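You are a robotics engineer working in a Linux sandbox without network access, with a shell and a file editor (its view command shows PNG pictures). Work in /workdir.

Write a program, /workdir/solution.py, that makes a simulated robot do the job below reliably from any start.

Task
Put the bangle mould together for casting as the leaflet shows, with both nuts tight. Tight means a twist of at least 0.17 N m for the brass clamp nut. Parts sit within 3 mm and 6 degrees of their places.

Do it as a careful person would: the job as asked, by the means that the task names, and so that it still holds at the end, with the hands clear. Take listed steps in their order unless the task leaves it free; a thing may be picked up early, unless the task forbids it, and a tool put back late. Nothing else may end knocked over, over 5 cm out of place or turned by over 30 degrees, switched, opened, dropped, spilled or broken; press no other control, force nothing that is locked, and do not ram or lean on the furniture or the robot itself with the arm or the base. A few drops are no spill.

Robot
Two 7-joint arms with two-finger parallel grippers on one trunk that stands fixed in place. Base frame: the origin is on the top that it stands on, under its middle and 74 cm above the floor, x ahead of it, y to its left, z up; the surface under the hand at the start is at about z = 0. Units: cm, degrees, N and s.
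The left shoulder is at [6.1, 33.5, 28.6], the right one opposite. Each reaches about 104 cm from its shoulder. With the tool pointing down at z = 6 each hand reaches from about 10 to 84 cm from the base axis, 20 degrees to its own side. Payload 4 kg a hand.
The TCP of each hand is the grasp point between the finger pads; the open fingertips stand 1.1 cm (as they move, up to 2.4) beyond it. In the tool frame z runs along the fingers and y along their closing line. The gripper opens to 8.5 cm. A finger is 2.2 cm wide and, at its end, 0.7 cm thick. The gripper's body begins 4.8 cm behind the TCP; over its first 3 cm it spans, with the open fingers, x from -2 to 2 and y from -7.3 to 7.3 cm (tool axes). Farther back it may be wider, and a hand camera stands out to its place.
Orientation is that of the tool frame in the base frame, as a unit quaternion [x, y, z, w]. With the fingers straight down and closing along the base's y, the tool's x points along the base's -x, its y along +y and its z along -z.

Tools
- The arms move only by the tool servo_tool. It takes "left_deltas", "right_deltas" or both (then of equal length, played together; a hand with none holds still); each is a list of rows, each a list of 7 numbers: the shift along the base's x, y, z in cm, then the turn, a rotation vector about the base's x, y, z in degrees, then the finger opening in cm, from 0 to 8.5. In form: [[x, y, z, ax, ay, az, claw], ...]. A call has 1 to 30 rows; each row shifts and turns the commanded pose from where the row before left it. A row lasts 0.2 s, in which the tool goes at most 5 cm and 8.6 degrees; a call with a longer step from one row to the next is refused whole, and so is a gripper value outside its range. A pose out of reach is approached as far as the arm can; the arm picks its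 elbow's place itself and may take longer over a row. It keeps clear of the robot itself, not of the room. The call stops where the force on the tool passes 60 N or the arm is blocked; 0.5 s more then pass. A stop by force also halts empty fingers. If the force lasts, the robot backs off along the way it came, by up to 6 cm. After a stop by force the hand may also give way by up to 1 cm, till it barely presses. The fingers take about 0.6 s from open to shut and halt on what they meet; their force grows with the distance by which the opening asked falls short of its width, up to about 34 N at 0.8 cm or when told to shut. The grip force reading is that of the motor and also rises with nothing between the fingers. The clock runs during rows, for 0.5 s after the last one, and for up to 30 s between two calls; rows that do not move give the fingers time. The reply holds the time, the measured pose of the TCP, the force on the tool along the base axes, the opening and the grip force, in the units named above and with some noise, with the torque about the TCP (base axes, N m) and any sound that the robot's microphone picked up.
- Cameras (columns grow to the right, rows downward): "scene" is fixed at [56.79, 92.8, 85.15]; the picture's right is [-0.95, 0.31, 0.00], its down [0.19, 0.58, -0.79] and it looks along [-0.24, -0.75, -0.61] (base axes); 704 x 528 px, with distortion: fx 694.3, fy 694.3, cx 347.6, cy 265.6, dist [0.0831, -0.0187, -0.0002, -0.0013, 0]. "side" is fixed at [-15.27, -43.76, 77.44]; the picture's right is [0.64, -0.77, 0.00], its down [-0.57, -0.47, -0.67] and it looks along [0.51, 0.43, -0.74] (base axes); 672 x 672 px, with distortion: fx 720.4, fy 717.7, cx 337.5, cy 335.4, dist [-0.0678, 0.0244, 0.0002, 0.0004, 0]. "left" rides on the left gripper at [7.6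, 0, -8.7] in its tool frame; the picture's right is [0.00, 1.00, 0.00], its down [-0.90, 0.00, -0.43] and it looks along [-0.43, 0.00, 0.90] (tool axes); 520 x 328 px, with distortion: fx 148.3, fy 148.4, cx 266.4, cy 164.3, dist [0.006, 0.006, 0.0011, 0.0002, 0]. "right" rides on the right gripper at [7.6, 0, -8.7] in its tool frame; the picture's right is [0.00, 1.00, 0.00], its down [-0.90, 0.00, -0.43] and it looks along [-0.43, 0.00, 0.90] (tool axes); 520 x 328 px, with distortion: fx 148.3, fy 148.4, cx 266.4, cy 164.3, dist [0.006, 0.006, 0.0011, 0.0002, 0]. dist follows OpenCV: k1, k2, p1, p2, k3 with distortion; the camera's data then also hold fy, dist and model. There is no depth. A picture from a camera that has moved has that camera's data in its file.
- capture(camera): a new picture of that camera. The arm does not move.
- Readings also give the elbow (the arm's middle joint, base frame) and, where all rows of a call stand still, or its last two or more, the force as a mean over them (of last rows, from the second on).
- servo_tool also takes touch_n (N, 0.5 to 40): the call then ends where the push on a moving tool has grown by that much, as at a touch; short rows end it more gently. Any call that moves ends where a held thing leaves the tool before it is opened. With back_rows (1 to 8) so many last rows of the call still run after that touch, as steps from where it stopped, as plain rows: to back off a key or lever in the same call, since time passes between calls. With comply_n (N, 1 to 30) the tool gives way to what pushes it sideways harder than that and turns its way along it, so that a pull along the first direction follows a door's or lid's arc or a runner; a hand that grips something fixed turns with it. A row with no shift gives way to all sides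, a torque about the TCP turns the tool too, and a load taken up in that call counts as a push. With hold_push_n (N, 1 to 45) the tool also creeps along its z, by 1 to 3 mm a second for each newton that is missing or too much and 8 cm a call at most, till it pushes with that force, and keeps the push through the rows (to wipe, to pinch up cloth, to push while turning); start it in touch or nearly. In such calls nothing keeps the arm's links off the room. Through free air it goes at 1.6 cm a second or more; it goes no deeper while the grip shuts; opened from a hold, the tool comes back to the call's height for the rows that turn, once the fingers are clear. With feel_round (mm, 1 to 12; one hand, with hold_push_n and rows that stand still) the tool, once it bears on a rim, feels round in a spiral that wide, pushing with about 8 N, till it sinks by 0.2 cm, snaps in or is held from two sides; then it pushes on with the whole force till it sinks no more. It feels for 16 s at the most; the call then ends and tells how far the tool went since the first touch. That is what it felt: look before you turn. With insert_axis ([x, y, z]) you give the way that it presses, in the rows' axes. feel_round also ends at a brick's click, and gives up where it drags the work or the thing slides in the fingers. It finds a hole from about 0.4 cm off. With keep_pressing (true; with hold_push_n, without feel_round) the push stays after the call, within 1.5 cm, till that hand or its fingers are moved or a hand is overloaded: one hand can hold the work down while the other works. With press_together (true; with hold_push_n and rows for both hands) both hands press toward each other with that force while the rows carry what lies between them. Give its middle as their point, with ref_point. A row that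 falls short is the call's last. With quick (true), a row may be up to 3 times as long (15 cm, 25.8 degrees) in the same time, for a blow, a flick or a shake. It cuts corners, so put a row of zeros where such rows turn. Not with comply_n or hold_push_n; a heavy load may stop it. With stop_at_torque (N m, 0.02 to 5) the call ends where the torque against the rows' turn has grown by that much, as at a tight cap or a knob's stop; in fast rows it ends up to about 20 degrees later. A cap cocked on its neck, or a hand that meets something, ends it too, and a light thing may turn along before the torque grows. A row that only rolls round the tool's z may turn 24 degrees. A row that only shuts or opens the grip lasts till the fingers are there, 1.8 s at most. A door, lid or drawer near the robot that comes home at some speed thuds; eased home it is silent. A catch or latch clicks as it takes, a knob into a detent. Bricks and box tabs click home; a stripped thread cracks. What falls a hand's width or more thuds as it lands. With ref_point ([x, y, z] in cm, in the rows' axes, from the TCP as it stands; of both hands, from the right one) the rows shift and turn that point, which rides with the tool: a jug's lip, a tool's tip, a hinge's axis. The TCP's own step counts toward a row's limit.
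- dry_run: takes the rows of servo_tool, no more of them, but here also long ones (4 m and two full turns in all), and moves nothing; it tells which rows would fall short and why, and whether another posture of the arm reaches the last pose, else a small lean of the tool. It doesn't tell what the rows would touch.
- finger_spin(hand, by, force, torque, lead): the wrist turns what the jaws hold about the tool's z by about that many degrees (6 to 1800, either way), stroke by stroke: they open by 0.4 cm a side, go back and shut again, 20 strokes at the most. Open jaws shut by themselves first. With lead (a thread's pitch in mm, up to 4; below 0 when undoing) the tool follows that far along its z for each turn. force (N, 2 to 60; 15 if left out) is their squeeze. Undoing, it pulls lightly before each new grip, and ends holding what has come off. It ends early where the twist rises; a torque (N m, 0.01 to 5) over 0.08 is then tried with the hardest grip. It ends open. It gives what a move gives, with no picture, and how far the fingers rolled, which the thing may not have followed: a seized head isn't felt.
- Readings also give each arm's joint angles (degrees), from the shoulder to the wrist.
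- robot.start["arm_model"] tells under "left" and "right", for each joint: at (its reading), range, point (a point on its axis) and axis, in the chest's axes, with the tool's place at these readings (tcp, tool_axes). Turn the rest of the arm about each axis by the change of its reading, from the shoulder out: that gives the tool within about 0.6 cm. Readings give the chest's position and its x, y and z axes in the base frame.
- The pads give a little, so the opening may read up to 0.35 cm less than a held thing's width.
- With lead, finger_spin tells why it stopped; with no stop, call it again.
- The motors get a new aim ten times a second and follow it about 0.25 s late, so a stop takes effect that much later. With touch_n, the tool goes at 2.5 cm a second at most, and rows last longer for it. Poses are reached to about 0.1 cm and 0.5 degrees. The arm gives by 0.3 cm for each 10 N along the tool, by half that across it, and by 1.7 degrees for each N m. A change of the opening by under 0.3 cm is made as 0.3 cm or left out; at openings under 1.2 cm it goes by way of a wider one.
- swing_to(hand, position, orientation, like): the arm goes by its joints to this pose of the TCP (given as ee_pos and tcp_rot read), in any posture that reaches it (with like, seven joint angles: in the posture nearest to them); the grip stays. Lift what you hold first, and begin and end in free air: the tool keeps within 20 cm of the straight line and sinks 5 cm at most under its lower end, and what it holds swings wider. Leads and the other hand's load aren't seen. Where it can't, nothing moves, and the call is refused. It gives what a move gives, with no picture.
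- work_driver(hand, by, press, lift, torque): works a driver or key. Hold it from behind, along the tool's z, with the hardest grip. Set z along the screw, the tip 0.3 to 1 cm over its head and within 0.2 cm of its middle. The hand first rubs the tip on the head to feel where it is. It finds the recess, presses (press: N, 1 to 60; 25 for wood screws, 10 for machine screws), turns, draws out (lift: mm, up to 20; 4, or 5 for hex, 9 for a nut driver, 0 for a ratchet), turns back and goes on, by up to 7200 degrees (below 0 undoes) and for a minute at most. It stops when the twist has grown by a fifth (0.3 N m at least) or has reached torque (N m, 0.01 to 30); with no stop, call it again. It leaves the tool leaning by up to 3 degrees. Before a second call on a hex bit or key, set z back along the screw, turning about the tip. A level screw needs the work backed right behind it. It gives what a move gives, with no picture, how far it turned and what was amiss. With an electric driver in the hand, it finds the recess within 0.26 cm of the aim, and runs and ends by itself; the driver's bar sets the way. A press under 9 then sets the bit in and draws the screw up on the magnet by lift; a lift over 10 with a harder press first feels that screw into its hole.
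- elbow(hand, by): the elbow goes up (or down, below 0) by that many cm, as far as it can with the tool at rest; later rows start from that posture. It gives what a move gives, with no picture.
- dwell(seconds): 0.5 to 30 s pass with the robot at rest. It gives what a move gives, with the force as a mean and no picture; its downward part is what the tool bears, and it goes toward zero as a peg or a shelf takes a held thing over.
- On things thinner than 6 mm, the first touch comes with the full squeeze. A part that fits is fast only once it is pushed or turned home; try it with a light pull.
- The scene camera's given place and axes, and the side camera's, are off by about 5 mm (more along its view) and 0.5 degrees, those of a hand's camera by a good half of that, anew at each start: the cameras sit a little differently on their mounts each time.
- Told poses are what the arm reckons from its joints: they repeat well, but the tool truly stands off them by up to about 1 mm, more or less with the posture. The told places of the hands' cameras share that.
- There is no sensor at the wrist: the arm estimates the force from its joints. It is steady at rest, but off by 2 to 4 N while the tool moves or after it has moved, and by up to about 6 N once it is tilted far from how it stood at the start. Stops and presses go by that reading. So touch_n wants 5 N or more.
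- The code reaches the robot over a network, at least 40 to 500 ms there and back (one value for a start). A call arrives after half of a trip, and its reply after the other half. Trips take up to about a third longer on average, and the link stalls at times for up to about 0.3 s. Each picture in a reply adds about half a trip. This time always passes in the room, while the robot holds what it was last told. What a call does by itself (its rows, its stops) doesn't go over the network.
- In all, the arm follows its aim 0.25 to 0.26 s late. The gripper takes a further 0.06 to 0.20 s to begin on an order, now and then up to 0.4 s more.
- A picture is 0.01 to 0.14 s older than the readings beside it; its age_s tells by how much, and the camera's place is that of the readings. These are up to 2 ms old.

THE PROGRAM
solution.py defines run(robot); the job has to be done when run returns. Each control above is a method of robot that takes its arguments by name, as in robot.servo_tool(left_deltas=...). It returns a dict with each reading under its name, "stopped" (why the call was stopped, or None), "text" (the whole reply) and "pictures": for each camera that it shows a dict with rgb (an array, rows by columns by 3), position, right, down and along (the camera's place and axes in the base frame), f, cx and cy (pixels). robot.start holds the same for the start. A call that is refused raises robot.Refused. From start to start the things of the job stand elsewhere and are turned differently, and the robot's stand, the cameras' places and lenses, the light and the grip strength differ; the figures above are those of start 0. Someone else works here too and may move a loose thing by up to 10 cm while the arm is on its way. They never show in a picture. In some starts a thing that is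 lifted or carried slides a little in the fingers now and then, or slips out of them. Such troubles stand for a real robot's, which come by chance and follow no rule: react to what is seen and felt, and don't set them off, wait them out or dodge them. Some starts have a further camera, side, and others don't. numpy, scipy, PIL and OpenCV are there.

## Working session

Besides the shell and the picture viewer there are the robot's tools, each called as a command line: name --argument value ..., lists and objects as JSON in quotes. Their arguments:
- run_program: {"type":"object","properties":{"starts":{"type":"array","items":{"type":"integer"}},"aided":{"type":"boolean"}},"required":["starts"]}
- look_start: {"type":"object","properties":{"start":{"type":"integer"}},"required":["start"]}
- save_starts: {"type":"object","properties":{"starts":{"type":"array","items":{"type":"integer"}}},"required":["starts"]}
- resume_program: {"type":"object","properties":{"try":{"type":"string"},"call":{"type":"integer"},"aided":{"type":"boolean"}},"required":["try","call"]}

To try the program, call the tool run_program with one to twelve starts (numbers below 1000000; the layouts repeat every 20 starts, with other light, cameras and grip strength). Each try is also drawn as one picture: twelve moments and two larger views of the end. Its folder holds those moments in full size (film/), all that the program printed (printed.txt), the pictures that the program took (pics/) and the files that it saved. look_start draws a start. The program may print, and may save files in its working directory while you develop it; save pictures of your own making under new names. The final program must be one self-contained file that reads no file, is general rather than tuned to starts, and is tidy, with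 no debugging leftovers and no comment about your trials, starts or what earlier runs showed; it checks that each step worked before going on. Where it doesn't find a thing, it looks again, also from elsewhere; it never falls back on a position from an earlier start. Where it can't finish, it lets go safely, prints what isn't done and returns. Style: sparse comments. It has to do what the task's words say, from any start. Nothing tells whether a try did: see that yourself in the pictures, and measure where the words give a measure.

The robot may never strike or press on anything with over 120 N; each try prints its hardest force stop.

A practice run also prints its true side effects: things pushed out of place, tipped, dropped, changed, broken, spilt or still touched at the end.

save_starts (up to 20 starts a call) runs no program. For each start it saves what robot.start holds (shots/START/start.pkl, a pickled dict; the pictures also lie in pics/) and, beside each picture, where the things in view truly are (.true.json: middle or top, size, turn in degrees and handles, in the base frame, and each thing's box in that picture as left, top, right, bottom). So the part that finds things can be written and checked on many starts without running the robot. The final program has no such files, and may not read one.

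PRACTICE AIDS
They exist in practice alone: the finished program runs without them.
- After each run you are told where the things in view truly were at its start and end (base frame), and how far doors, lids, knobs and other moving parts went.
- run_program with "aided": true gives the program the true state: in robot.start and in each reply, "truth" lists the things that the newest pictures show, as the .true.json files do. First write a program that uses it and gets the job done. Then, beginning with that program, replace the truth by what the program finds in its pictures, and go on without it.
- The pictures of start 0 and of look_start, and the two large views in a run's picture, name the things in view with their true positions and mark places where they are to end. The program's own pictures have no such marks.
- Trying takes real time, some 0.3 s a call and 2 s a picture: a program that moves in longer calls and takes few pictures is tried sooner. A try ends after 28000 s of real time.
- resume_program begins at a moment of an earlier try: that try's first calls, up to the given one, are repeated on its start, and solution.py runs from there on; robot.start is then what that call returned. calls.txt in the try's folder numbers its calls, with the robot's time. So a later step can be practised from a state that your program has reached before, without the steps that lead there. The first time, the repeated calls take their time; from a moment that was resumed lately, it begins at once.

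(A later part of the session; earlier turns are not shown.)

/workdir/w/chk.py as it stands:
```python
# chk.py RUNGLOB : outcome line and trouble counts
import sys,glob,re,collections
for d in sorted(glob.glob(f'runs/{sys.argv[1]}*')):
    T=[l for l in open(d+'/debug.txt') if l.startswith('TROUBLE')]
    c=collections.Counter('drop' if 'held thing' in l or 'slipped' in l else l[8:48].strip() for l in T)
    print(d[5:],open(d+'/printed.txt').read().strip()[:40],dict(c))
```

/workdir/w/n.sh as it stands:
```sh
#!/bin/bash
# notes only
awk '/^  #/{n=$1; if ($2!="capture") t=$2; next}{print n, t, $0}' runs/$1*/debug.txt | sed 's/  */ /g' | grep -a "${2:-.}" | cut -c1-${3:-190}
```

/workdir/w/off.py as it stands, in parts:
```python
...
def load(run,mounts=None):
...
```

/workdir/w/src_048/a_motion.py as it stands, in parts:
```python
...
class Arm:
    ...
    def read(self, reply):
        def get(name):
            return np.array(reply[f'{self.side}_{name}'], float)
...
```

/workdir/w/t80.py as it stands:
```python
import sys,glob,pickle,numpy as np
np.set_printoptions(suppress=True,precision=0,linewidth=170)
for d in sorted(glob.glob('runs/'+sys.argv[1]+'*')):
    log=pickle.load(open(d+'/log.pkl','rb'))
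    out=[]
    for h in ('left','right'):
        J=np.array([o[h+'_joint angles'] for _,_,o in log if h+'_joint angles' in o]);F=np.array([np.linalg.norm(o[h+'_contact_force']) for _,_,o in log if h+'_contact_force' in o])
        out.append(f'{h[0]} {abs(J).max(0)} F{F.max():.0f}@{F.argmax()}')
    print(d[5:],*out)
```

```bash
cd /workdir; grep -c "leant\|blocked" runs/048*/debug.txt; python w/chk.py 048; python w/t80.py 048; for n in 152 153 154 155 156 157 158 159 163 164 171 174; do echo "== $n"; w/s.sh 048_start$n; done
```

```text
runs/048_start152/debug.txt:0
runs/048_start153/debug.txt:0
runs/048_start154/debug.txt:0
runs/048_start155/debug.txt:0
runs/048_start156/debug.txt:0
runs/048_start157/debug.txt:0
runs/048_start158/debug.txt:0
runs/048_start159/debug.txt:0
runs/048_start163/debug.txt:0
runs/048_start164/debug.txt:0
runs/048_start171/debug.txt:0
runs/048_start174/debug.txt:0
048_start152 The mould is put together and both nuts  {}
048_start153 The mould is put together and both nuts  {}
048_start154 The mould is put together and both nuts  {'drop': 3, 'the pouring cone lies awkwardly': 1}
048_start155 The mould is put together and both nuts  {}
048_start156 The mould is put together and both nuts  {}
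048_start157 The mould is put together and both nuts  {'something is in the way of the half shel': 1, 'the half shell keeps moving': 1}
048_start158 The mould is put together and both nuts  {'the fingers missed the half shell': 1, 'the half shell keeps moving': 1}
048_start159 The mould is put together and both nuts  {}
048_start163 The mould is put together and both nuts  {'the fingers missed the core': 1, 'the core keeps moving': 1}
048_start164 The mould is put together and both nuts  {'drop': 2, 'the nut lies awkwardly': 1, 'the nut keeps moving': 1}
048_start171 The mould is put together and both nuts  {'the vent tube lies awkwardly': 2}
048_start174 The mould is put together and both nuts  {'drop': 3, 'the pouring cone keeps moving': 1, 'the pouring cone lies awkwardly': 1}
048_start152 l [ 62.  39.  44. 142.  16.  79. 139.] F6@42 r [100.  44.  79. 142.  55.  84. 174.] F4@207
048_start153 l [ 81.  56.  71. 141.  60.  95. 168.] F3@80 r [ 71.  32.  51. 141.  26.  83. 147.] F4@235
048_start154 l [ 72.  54.  64. 139.  56.  83. 167.] F4@99 r [ 91.  67.  83. 142.  40. 109. 172.] F4@336
048_start155 l [ 78.  53.  70. 142.  60.  97. 165.] F5@86 r [ 66.  41.  39. 142.  25.  78. 145.] F4@237
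048_start156 l [ 68.  54.  65. 141.  57.  93. 166.] F4@77 r [111.  44.  76. 140.  40.  93. 172.] F4@153
048_start157 l [ 60.  35.  31. 141.   9.  83. 145.] F4@25 r [ 93.  50.  56. 142.  46.  83. 176.] F3@141
048_start158 l [ 89.  53.  71. 141.  60.  81. 168.] F4@100 r [ 97.  45.  54. 142.  34.  86. 164.] F3@128
048_start159 l [127.  52.  78. 139.  64.  87. 169.] F7@59 r [ 94.  42.  64. 142.  43.  84. 175.] F3@178
048_start163 l [ 64.  57.  58. 142.  51.  88. 167.] F5@39 r [ 86.  60.  64. 139.  47.  85. 176.] F6@243
048_start164 l [ 58.  37.  28. 141.  12.  80. 139.] F4@63 r [ 92.  55.  87. 141.  65.  88. 176.] F7@172
048_start171 l [ 88.  57.  88. 141.  68.  79. 176.] F7@241 r [ 98.  43.  47. 141.  37.  78. 169.] F5@112
048_start174 l [ 66.  54.  64. 138.  56.  81. 168.] F2@148 r [ 92.  69.  88. 142.  40. 112. 173.] F6@186
== 152
cal l 0.96 cal r 0.91 
#33 98.2 core l 19,35 y195 l25 L:-0.0 
#68 171.0 half shell l 30,25 y186 l0 L:0.0 P:0.47 
#105 226.1 half shell l 30,32 y186 l5 L:0.0 P:0.48 
#149 286.1 plate r 30,-15 y180 l0 #171 CH [ 0.11 -0. 0. ] -1.4 0.77  L:0.1 
#183 337.1 nut r 25,-6 y195 l0 G:-0.01 L:-0.0 
#218 386.7 nut r 29,-30 y150 l5 G:-0.03 L:-0.0 
#253 436.2 SPIN right N4.60/0.61 N4.05/0.60 
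#277 670.5 SPIN right N4.51/0.61 N3.93/0.64 
#301 897.1 vent tube r 28,-25 y195 l5 G:-0.01 L:-0.0 
#336 946.5 pouring cone r 18,-30 y195 l30 G:-0.04 L:-0.0 
#372 998.8 REVIEW
== 153
cal l 0.95 cal r 0.94 
#33 98.9 core l 24,16 y90 l0 L:-0.0 
#67 174.8 half shell l 35,13 y180 l0 L:0.0 P:0.49 
#104 231.7 half shell l 35,19 y180 l0 L:0.0 P:0.39 
#149 296.1 plate r 35,-32 y167 l0 L:-0.0 
#183 345.0 nut r 24,-45 y150 l10 G:0.02 L:-0.1 
#218 398.1 nut r 22,-37 y165 l20 G:-0.03 L:-0.0 
#253 447.7 SPIN left N4.66/0.77 N4.10/0.77 
#278 683.0 SPIN left N4.65/0.80 N4.02/0.81 
#302 908.8 vent tube r 28,-21 y165 l0 G:-0.0 L:-0.0 
#338 961.9 pouring cone r 23,-23 y210 l10 G:0.0 L:0.0 
#373 1007.1 REVIEW
== 154
cal l 0.97 cal r 0.93 
#33 97.6 core l 28,32 y180 l10 L:-0.0 
#68 172.3 half shell l 39,30 y184 l0 L:0.0 P:0.50 
#106 227.2 half shell l 34,21 y209 l0 #119 !the left arm: stopped in row 4 (left hand): the held thing lef 
#135 271.9 half shell l 34,21 y209 l0 #152 CH [-0.02 0. 0.4 ] -0.0 0.83  L:0.3 0.0 P:0.18 
#183 360.2 plate r 40,-20 y180 l0 #205 CH [0.11 0. 0.02] -1.2 0.81  L:-0.0 
#217 408.9 nut r 29,-34 y165 l5 G:0.03 L:-0.1 
#252 461.3 nut r 27,-29 y195 l10 #273 CH [0.07 0. 0.33] -0.0 0.83  G:-0.03 L:-0.1 
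#287 511.6 SPIN right N4.59/0.70 N4.03/0.66 
#311 743.1 SPIN left N4.62/0.63 N4.04/0.64 
#336 971.2 vent tube r 37,-12 y255 l0 G:-0.02 L:0.7 -0.0 
#375 1029.2 pouring cone r 44,-33 y-25 l-35 #400 !the pouring cone lies awkwardly 
#400 1088.7 pouring cone r 44,-33 y-24 l-35 #416 !the right arm: stopped in row 4 (right hand): the held thing l 
#433 1147.5 pouring cone r 45,-33 y-19 l-30 #453 !the right arm: stopped in row 8 (right hand): the held thing l 
#471 1234.7 pouring cone r 40,-21 y-56 l-35 G:0.04 L:0.7 0.6 0.7 0.6 0.6 0.6 0.6 #521 CH [-0.03 0. -0.02] -12.2 0.91  G:-0.13 L:0.7 0.7 0.7 0.7 -0.0 
#557 1364.8 REVIEW
== 155
cal l 0.96 cal r 0.97 
#33 100.9 core l 19,21 y135 l15 L:-0.0 
#68 172.2 half shell l 28,15 y175 l0 L:0.0 P:0.48 
#105 230.2 half shell l 28,22 y175 l0 L:0.0 P:0.39 
#150 296.7 plate r 29,-24 y179 l5 #172 CH [0.1 0. 0.08] -2.0 0.70  L:0.1 
#184 351.5 nut r 23,-40 y165 l15 G:-0.05 L:0.0 
#219 409.2 nut r 21,-25 y255 l20 G:-0.04 L:-0.0 
#254 461.1 SPIN left N4.64/0.64 N4.03/0.67 
#279 693.9 SPIN left N4.61/0.82 N3.97/0.82 
#305 924.4 vent tube r 31,-33 y195 l0 G:-0.02 L:-0.0 
#341 984.2 pouring cone r 22,-20 y225 l10 G:-0.03 L:-0.1 
#376 1036.2 REVIEW
== 156
cal l 0.98 cal r 0.95 
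#33 99.1 core l 23,15 y180 l0 L:-0.0 
#67 163.6 half shell l 31,25 y100 l0 L:0.0 P:0.41 
#105 222.3 half shell l 35,17 y178 l0 L:0.0 P:0.47 
#149 280.4 plate r 34,-25 y249 l0 L:-0.0 
#183 330.2 nut r 34,-38 y135 l0 G:0.05 L:-0.1 
#218 384.5 nut r 22,-38 y165 l20 G:0.02 L:-0.1 
#254 437.5 SPIN left N4.52/0.58 N3.90/0.64 
#279 672.7 SPIN right N4.62/0.69 N3.96/0.68 
#304 906.9 vent tube r 26,-38 y165 l10 G:0.02 L:-0.0 
#339 958.9 pouring cone r 24,-16 y225 l5 G:0.03 L:0.7 0.7 -0.1 
#380 1018.0 REVIEW
== 157
cal l 0.95 cal r 0.95 
#33 99.1 core l 24,26 y165 l15 L:0.0 
#68 171.4 half shell l 35,34 y180 l0 #77 !something is in the way of the half shell 
#77 189.4 half shell l 35,28 y180 l0 L:0.3 0.3 0.3 0.0 P:0.50 
#126 253.8 half shell l 35,34 y180 l15 #132 !the half shell keeps moving 
#132 263.0 half shell l 30,32 y179 l5 L:0.0 P:0.52 
#177 324.4 plate r 34,-13 y184 l0 L:-0.0 
#211 373.4 nut r 35,-23 y210 l0 G:0.03 L:-0.1 
#246 426.1 nut r 22,-23 y210 l15 G:-0.07 L:-0.1 
#281 482.1 SPIN right N4.55/0.68 N4.00/0.69 
#305 722.2 SPIN right N4.67/0.63 N3.94/0.60 
#329 947.6 vent tube r 30,-22 y255 l0 G:-0.04 L:-0.0 
#364 996.8 pouring cone r 26,-30 y195 l10 G:-0.1 L:0.7 0.7 0.7 0.7 0.7 0.7 0.7 #413 CH [-0.01 0. -0.03] -6.9 0.67  G:-0.01 L:0.7 0.7 0.7 -0.0 
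#446 1109.0 REVIEW
== 158
cal l 0.96 cal r 0.97 
#33 101.7 core l 19,22 y135 l20 L:-0.0 
#68 170.1 half shell l 30,23 y180 l0 L:0.0 P:0.43 
#108 231.2 half shell l 30,29 y180 l5 #121 !the fingers missed the half shell 
#121 255.3 half shell l 30,29 y180 l5 #129 !the half shell keeps moving 
#129 265.6 half shell l 24,30 y179 l15 L:0.0 P:0.36 #176 SQ[1.36 3.22] 
#194 364.3 plate r 30,-20 y180 l0 L:-0.0 
#227 409.4 nut r 24,-35 y180 l15 G:-0.02 L:-0.0 
#263 466.8 nut r 19,-28 y195 l25 G:-0.02 L:0.0 
#298 520.8 SPIN left N4.58/0.81 N4.01/0.79 
#325 767.3 SPIN right N4.50/0.63 N3.91/0.64 
#350 995.7 vent tube r 22,-21 y210 l10 G:-0.01 L:-0.1 
#385 1048.9 pouring cone r 18,-13 y240 l5 G:-0.07 L:0.7 0.0 
#423 1104.9 REVIEW
== 159
cal l 0.98 cal r 0.94 
#33 99.0 core l 19,26 y150 l25 L:-0.0 
#68 169.3 half shell l 29,23 y181 l5 L:0.3 0.0 P:0.46 
#110 239.8 half shell l 25,35 y182 l15 L:0.0 P:0.45 #155 SQ[-2.33 -0.71] 
#173 334.4 plate r 30,-20 y180 l0 #195 CH [0.1 0. 0.01] -1.2 0.67  L:0.1 
#207 380.0 nut r 31,-29 y225 l0 G:0.03 L:-0.1 
#242 433.5 nut r 22,-23 y255 l15 G:0.0 L:-0.0 
#277 489.0 SPIN left N4.58/0.67 N3.95/0.72 
#304 726.3 SPIN right N4.55/0.63 N4.01/0.64 
#329 962.3 vent tube r 22,-19 y225 l10 G:0.0 L:-0.0 
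#364 1011.2 pouring cone r 26,-30 y195 l10 G:-0.0 L:-0.0 
#399 1059.9 REVIEW
== 163
cal l 0.97 cal r 0.94 
#33 101.3 core l 28,20 y105 l0 #46 !the fingers missed the core 
#46 157.2 core l 28,20 y105 l0 #53 !the core keeps moving 
#53 164.6 core l 30,25 y120 l0 L:0.0 
#86 224.3 half shell l 39,17 y185 l0 L:0.0 P:0.46 
#123 285.5 half shell l 38,27 y191 l0 L:0.6 #152 CH [-0. 0. 0.28] 0.0 0.89  0.0 P:0.10 
#173 358.8 plate r 40,-25 y180 l0 L:-0.0 
#207 412.2 nut r 33,-38 y210 l0 G:-0.01 L:-0.1 
#242 470.1 nut r 28,-31 y180 l10 G:0.0 L:-0.0 
#277 527.0 SPIN right N4.63/0.66 N4.07/0.66 
#301 756.6 SPIN left N4.65/0.64 N4.02/0.66 
#326 992.1 vent tube r 35,-22 y0 l-45 G:0.02 L:-0.0 
#364 1068.5 pouring cone r 32,-17 y255 l0 G:-0.0 L:-0.1 
#400 1125.2 REVIEW
== 164
cal l 0.97 cal r 0.96 
#33 100.5 core l 24,18 y135 l5 L:-0.0 
#68 176.8 half shell l 35,22 y183 l0 #89 CH [-0.02 0. 0.25] 0.0 0.77  L:0.0 P:0.23 
#105 235.8 half shell l 35,29 y183 l0 #122 !the left arm: stopped (left hand): the held thing left the too 
#137 291.4 half shell l 33,23 y151 l0 L:0.0 P:0.48 
#181 370.8 plate r 36,-18 y5 l0 #203 CH [0.11 0. 0.02] -1.4 0.74  L:0.1 
#215 433.3 nut r 35,-33 y135 l0 #231 !the right arm: stopped (right hand): the held thing left the t 
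#248 490.9 nut r 39,-23 y99 l-35 RELAY #270 !the nut lies awkwardly 
#270 573.8 nut r 36,-18 y165 l0 G:0.01 L:-0.0 
#307 628.9 nut r 30,-31 y45 l-50 RELAY #315 !the nut keeps moving 
#315 649.4 nut r 30,-32 y180 l5 G:-0.01 L:-0.0 
#352 711.4 SPIN right N4.59/0.68 N3.97/0.69 
#376 950.1 SPIN right N4.55/0.59 N3.93/0.62 
#400 1182.3 vent tube r 22,-34 y180 l20 G:-0.02 L:0.7 0.7 -0.0 
#441 1243.0 pouring cone r 25,-25 y-84 l-50 G:0.07 L:-0.0 
#477 1320.4 REVIEW
== 171
cal l 0.93 cal r 0.97 
#33 99.3 core l 19,32 y180 l25 L:0.0 
#68 167.3 half shell l 28,27 y173 l5 L:0.0 P:0.50 
#105 227.2 half shell l 29,34 y-7 l-5 L:0.0 P:0.42 
#152 299.6 plate r 30,-15 y0 l0 L:0.0 
#186 363.6 nut r 22,-13 y270 l0 G:-0.0 L:-0.0 
#221 416.3 nut r 21,-22 y210 l15 G:0.01 L:-0.1 
#256 469.7 SPIN left N4.45/0.78 N3.89/0.81 
#281 699.9 SPIN right N4.56/0.60 N3.93/0.62 
#306 929.8 pouring cone r 18,-29 y195 l30 RELAY #326 !the vent tube lies awkwardly 
#326 980.9 vent tube l 20,-28 y-99 l30 RELAY #342 CH [0.27 0. 0.48] -0.0 0.72  #349 !the vent tube lies awkwardly 
#349 1062.3 vent tube l 29,28 y75 l-35 G:0.02 L:-0.0 
#388 1132.1 pouring cone r 30,-15 y255 l0 G:-0.01 L:-0.0 
#424 1189.9 REVIEW
== 174
cal l 0.94 cal r 0.96 
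#33 98.1 core l 28,32 y180 l10 L:0.0 
#68 168.0 half shell l 39,30 y184 l0 L:0.0 P:0.37 
#106 224.4 half shell l 34,21 y208 l0 #119 !the left arm: stopped in row 4 (left hand): the held thing lef 
#135 270.0 half shell l 33,20 y205 l0 #152 !the left arm: stopped (left hand): the held thing left the too 
#168 344.4 half shell l 32,20 y188 l0 #182 !the left arm: stopped in row 4 (left hand): the held thing lef 
#198 416.7 half shell l 32,20 y186 l0 #216 CH [0. 0. 0.48] 0.0 0.84  L:0.0 P:-0.02 
#243 502.2 plate r 40,-20 y180 l0 L:0.4 0.4 0.4 -0.0 
#287 564.7 nut r 29,-34 y165 l5 G:-0.0 L:-0.0 
#322 619.7 nut r 27,-29 y195 l10 G:-0.01 L:-0.0 
#357 670.9 SPIN right N4.62/0.66 N3.98/0.65 
#381 905.3 SPIN left N4.66/0.67 N4.08/0.67 
#406 1137.6 vent tube r 37,-12 y240 l0 G:-0.01 L:-0.0 
#442 1193.3 pouring cone r 42,-32 y90 l-50 RELAY #450 !the pouring cone keeps moving 
#450 1212.8 pouring cone r 44,-33 y-25 l-35 #476 !the pouring cone lies awkwardly 
#476 1284.5 pouring cone r 44,-33 y-24 l-35 G:0.02 L:0.7 0.7 0.7 -0.0 
#524 1362.7 REVIEW
```

```bash
cd /workdir; for r in $(ls runs | grep -E "start(14|34|54|74|94|114|134)$" | tail -8); do echo "== $r"; w/s.sh $r | grep -i "shell"; done; echo; grep -n "" runs/048_start174/debug.txt | sed -n '/ #106 /,/ #122 /p' | cut -c1-250
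```

```text
== 005_start14
== 015_start34
== 018_start54
#103 225.4 half shell l 39,30 y184 l0 L:0.0 P:0.47 
#141 287.5 half shell l 34,21 y209 l0 L:0.5 0.5 0.0 P:1.82 #188 !the half shell did not stay in its place 
#188 362.0 half shell l 28,7 y216 l5 #207 CH [-0.14 -0. 0.18] -0.0 0.63  L:2.3 #216 CH [ 0.13 0. -0.15] -0.0 0.66  0.0 P:1.81 #231 !the half shell did not stay in its place 
#231 433.1 half shell l 28,6 y394 l10 #248 CH [0.01 0. 0.29] -1.9 0.81  L:0.0 P:0.10 
== 019_start54
#68 170.5 half shell l 39,30 y184 l0 #85 CH [0. 0. 0.23] -0.0 0.72  L:0.0 P:0.22 
#104 229.2 half shell l 34,21 y209 l0 L:2.4 1.1 1.1 1.1 1.1 0.7 0.0 P:0.51 
== 025_start54
== 038_start94
#89 241.8 half shell l 39,21 y212 l0 L:0.0 P:0.46 
#127 296.6 half shell l 39,30 y184 l0 #141 !the left arm: stopped in row 4 (left hand): the held thing lef 
#157 342.2 half shell l 39,30 y183 l0 #175 !the left arm: stopped (left hand): the held thing left the too 
#191 435.1 half shell l 34,20 y422 l0 RELAY #211 !the half shell lies awkwardly 
#211 497.9 half shell l 39,30 y180 l0 L:0.0 P:0.54 
== 043_start114
#87 216.9 half shell l 39,30 y184 l0 L:0.0 P:0.45 
#125 280.2 half shell l 34,21 y209 l0 L:0.3 0.0 P:0.50 
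== 044_start134
#73 191.2 half shell l 39,30 y184 l0 L:0.0 P:0.41 
#111 249.3 half shell l 34,20 y209 l0 L:0.0 P:0.47 

176:  #106 capture {'camera': 'left'}
177:   track base [-0.01 -0.01  0.  ] 0.03 m0.90 s0.70
178:   shell [-0.04 -0.02  1.2 ] -0.67 m0.84 s1.00
179:   locate half shell [33.   -0.01  2.19] t0 y-55.1 r0.94 m0.84 c0.91; [33.   -0.01  2.19] t0 y-55.1 r0.94 m0.84 c0.91;
180:PICK half shell left [ 33.77  20.56   3.69 208.43   0.     0.  ] [ 23.9   30.63   0.   132.8   -0.    16.57 -52.34]  
181:   route 1.3 z10
182:  #107 228.6 swing_to l {'position': [30.45769068170961, 12.193981238506963, 10.49999999999998]} [30.49, 12.24, 10.52] F [-0.3, -1.1, 1.0] T [0.09, -0.08, 0.14] w 8.51 0.1 J [40, 21, -1, 126, 0, 33, -69]
183:  #108 capture {'camera': 'left'}
184:  #109 230.4 servo_tool l  [38.11, 12.69, 10.51] F [-0.8, 0.1, 0.1] T [-0.15, -0.17, 0.02] w 8.51 0.0 J [32, 26, 0, 116, 0, 38, -61]
185:  #110 capture {'camera': 'left'}
186:  #111 232.3 servo_tool l  [33.74, 20.59, 10.51] F [0.8, -1.2, 0.1] T [0.03, -0.03, 0.02] w 8.51 0.0 J [24, 19, 0, 129, 0, 31, -52]
187:  #112 capture {'camera': 'left'}
188:   locate half shell [33.08 21.78  1.49] t0 y-61.7 r1.03 m0.92 c0.94; [33.08 21.78  1.49] t0 y-61.7 r1.03 m0.92 c0.94;
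189:  #113 235.2 servo_tool l  [33.75, 20.57, 10.49] F [0.6, -1.2, 0.2] T [-0.01, -0.01, -0.03] w 3.44 0.1 J [24, 20, 0, 129, 0, 31, -52]
190:  #114 236.2 servo_tool l  [33.75, 20.57, 10.49] F [0.7, -1.2, 0.2] T [0.0, -0.01, -0.04] w 3.44 0.1 J [24, 20, 0, 129, 0, 31, -52]
191:  #115 239.4 servo_tool l {'touch_n': 7} [33.73, 20.51, 4.74] F [0.0, 0.8, 1.7] T [-0.27, 0.05, 0.06] w 3.44 0.1 J [24, 29, 0, 132, 0, 19, -52]
192:  #116 241.2 servo_tool l {'touch_n': 7} [33.73, 20.52, 3.72] F [-0.7, 0.8, 0.9] T [-0.28, -0.13, 0.2] w 3.44 0.2 J [24, 31, 0, 133, 0, 17, -52]
193:  #117 242.9 servo_tool l  [33.73, 20.52, 3.73] F [-0.5, 0.8, 0.9] T [-0.28, -0.15, 0.2] w 2.16 20.2 J [24, 31, 0, 133, 0, 17, -52]
194:  #118 capture {'camera': 'left'}
195:   in hand [-0.03  0.    0.03] 0.0 0.88  [0.88 0.88]
196:  #119 244.4 servo_tool l  [33.8, 20.53, 6.25] F [-0.2, -0.4, -0.5] T [0.15, -0.03, -0.03] w 1.25 0.1 J [24, 26, 0, 132, 0, 22, -52] stopped in row 4 (left hand): the held thing left the tool; the commanded pose is now the measured one
197:TROUBLE the left arm: stopped in row 4 (left hand): the held thing left the tool; the commanded pose is now the measured one
198:  #120 246.3 servo_tool l  [33.83, 20.53, 10.27] F [-0.4, -0.1, -1.1] T [-0.02, -0.06, -0.04] w 1.25 0.0 J [24, 20, 0, 129, 0, 31, -52]
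199:  #121 247.7 servo_tool l  [33.83, 20.53, 10.26] F [-0.4, -0.2, -1.1] T [-0.01, -0.06, -0.04] w 0.0 16.5 J [24, 20, 0, 129, 0, 31, -52]
200:   shed 0.0 16.5
201:  #122 249.3 servo_tool l  [33.83, 20.53, 10.26] F [-0.3, -0.1, -1.1] T [-0.02, -0.05, -0.04] w 4.4 0.0 J [24, 20, 0, 129, 0, 31, -52]awk: fatal: cannot open file `runs/005_start14*/debug.txt' for reading: No such file or directory
awk: fatal: cannot open file `runs/015_start34*/debug.txt' for reading: No such file or directory
```

```bash
cd /workdir; python - <<'E'
import glob,re,collections
d=collections.defaultdict(list)
for f in sorted(glob.glob('runs/0[34]*/debug.txt')):
    r=f.split('/')[1]; n=int(r.split('start')[1]); last=''; out=[]; first=None
    txt=open(f).read()
    if 'calib' not in txt: continue
    for l in txt.split('\n'):
        if l.startswith('PICK'): last=l.split()[1][:4]
        if l.startswith('TROUBLE') and ('left the too' in l or 'slipped' in l): out.append(last)
    d[n%20].append(f'{n}:'+(','.join(out) or '-'))
for k in sorted(d): print(k,' '.join(d[k]))
E
```

```text
0 60:core,half 120:- 140:nut
1 121:half,vent 141:-
2 82:nut 102:core 142:half
3 83:pour 3:- 103:core,core,core 123:- 143:- 163:-
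4 44:- 84:- 4:- 4:- 104:- 144:- 164:half,nut
5 45:- 85:- 105:- 145:-
6 46:core 86:plat,nut 86:- 106:- 146:core,core
7 47:- 87:half 127:- 147:-
8 88:- 128:half,half 148:-
9 109:- 149:-
10 50:- 90:plat,plat,plat 110:vent 150:core
11 71:- 51:- 91:- 111:- 91:plat,plat 131:plat,plat,vent 151:half,vent 171:-
12 52:- 92:- 132:half,plat 152:-
13 133:half 153:-
14 94:half,half 114:- 134:- 154:half,pour,pour 174:half,half,half
15 135:- 155:-
16 136:- 156:-
17 137:- 157:-
18 58:- 78:half,half 58:- 98:core 118:- 158:-
19 119:core,core 159:-
```

```bash
cd /workdir; python - <<'E'
import pickle,glob,numpy as np
for f in sorted(glob.glob('runs/04[3468]*/log.pkl')):
    L=pickle.load(open(f,'rb'))
    G={'left':[],'right':[]}; drops=[]
    for i,(n,kw,o) in enumerate(L[1:],1):
        if 't' not in o or 'left_elbow' not in o: continue
        h=kw.get('hand') or ('left' if 'left_deltas' in kw else 'right')
        if n!='finger_spin' and o[h+'_grip_force']>6 and o[h+'_gripper_width']>0.5: G[h].append(o[h+'_grip_force'])
        if 'left the tool' in (o['stopped'] or ''): drops.append((i,n[:5],h[0]))
    print(f[5:-8],*[np.round(np.percentile(G[h] or [0],[5,50,95])) for h in G],drops)
E
```

```text
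043_start102 [21. 22. 23.] [20. 23. 23.] [(55, 'servo', 'l')]
043_start103 [30. 31. 33.] [30. 33. 34.] [(47, 'servo', 'l'), (78, 'swing', 'l'), (111, 'swing', 'l')]
043_start104 [31. 33. 34.] [30. 32. 37.] []
043_start105 [35. 36. 38.] [33. 36. 41.] []
043_start106 [30. 32. 34.] [31. 36. 36.] []
043_start109 [22. 23. 24.] [20. 22. 25.] []
043_start110 [29. 30. 30.] [27. 28. 33.] [(329, 'swing', 'r')]
043_start111 [35. 37. 40.] [36. 41. 42.] []
043_start114 [22. 23. 23.] [20. 22. 24.] []
043_start118 [29. 29. 30.] [26. 33. 33.] []
043_start119 [21. 22. 23.] [19. 22. 23.] [(47, 'servo', 'l'), (77, 'servo', 'l')]
043_start91 [24. 25. 25.] [22. 26. 27.] [(219, 'swing', 'r'), (276, 'servo', 'r')]
044_start120 [18. 20. 20.] [18. 20. 21.] []
044_start121 [27. 29. 33.] [27. 32. 33.] [(141, 'swing', 'l'), (374, 'swing', 'r')]
044_start123 [29. 30. 31.] [29. 30. 33.] []
044_start127 [29. 29. 34.] [29. 32. 34.] []
044_start128 [39. 40. 43.] [35. 38. 44.] [(94, 'servo', 'l'), (164, 'swing', 'l')]
044_start131 [25. 26. 28.] [24. 29. 29.] [(169, 'servo', 'r'), (375, 'swing', 'l')]
044_start132 [31. 33. 34.] [35. 36. 36.] [(121, 'swing', 'l'), (211, 'servo', 'r')]
044_start133 [35. 36. 40.] [33. 36. 42.] [(121, 'swing', 'l')]
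044_start134 [19. 20. 20.] [18. 19. 21.] []
044_start135 [20. 21. 22.] [20. 21. 23.] []
044_start136 [19. 20. 20.] [17. 18. 21.] []
044_start137 [32. 34. 35.] [31. 35. 37.] []
046_start140 [20. 21. 22.] [18. 19. 23.] [(199, 'servo', 'r')]
046_start141 [24. 25. 27.] [23. 26. 27.] []
046_start142 [23. 25. 25.] [22. 26. 27.] [(156, 'servo', 'l')]
046_start143 [30. 32. 32.] [32. 33. 34.] []
046_start144 [34. 34. 37.] [34. 38. 40.] []
046_start145 [34. 36. 37.] [33. 38. 40.] []
046_start146 [31. 34. 34.] [31. 36. 37.] [(47, 'servo', 'l'), (82, 'servo', 'l')]
046_start147 [34. 36. 37.] [35. 40. 40.] []
046_start148 [32. 33. 34.] [32. 35. 36.] []
046_start149 [35. 37. 38.] [31. 38. 40.] []
046_start150 [38. 39. 45.] [39. 40. 45.] [(55, 'servo', 'l')]
046_start151 [26. 27. 29.] [25. 29. 29.] [(121, 'swing', 'l'), (376, 'swing', 'l')]
048_start152 [31. 32. 33.] [31. 35. 36.] []
048_start153 [34. 36. 38.] [34. 40. 41.] []
048_start154 [18. 18. 19.] [16. 18. 21.] [(119, 'servo', 'l'), (416, 'servo', 'r'), (453, 'servo', 'r')]
048_start155 [24. 25. 28.] [23. 26. 29.] []
048_start156 [20. 21. 22.] [20. 22. 23.] []
048_start157 [26. 29. 30.] [26. 28. 32.] []
048_start158 [18. 19. 20.] [16. 20. 20.] []
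048_start159 [32. 33. 35.] [30. 35. 36.] []
048_start163 [35. 36. 39.] [32. 38. 39.] []
048_start164 [23. 24. 25.] [23. 24. 27.] [(122, 'swing', 'l'), (231, 'swing', 'r')]
048_start171 [20. 21. 22.] [19. 22. 23.] []
048_start174 [21. 22. 23.] [20. 21. 23.] [(119, 'servo', 'l'), (152, 'swing', 'l'), (182, 'servo', 'l')]
```

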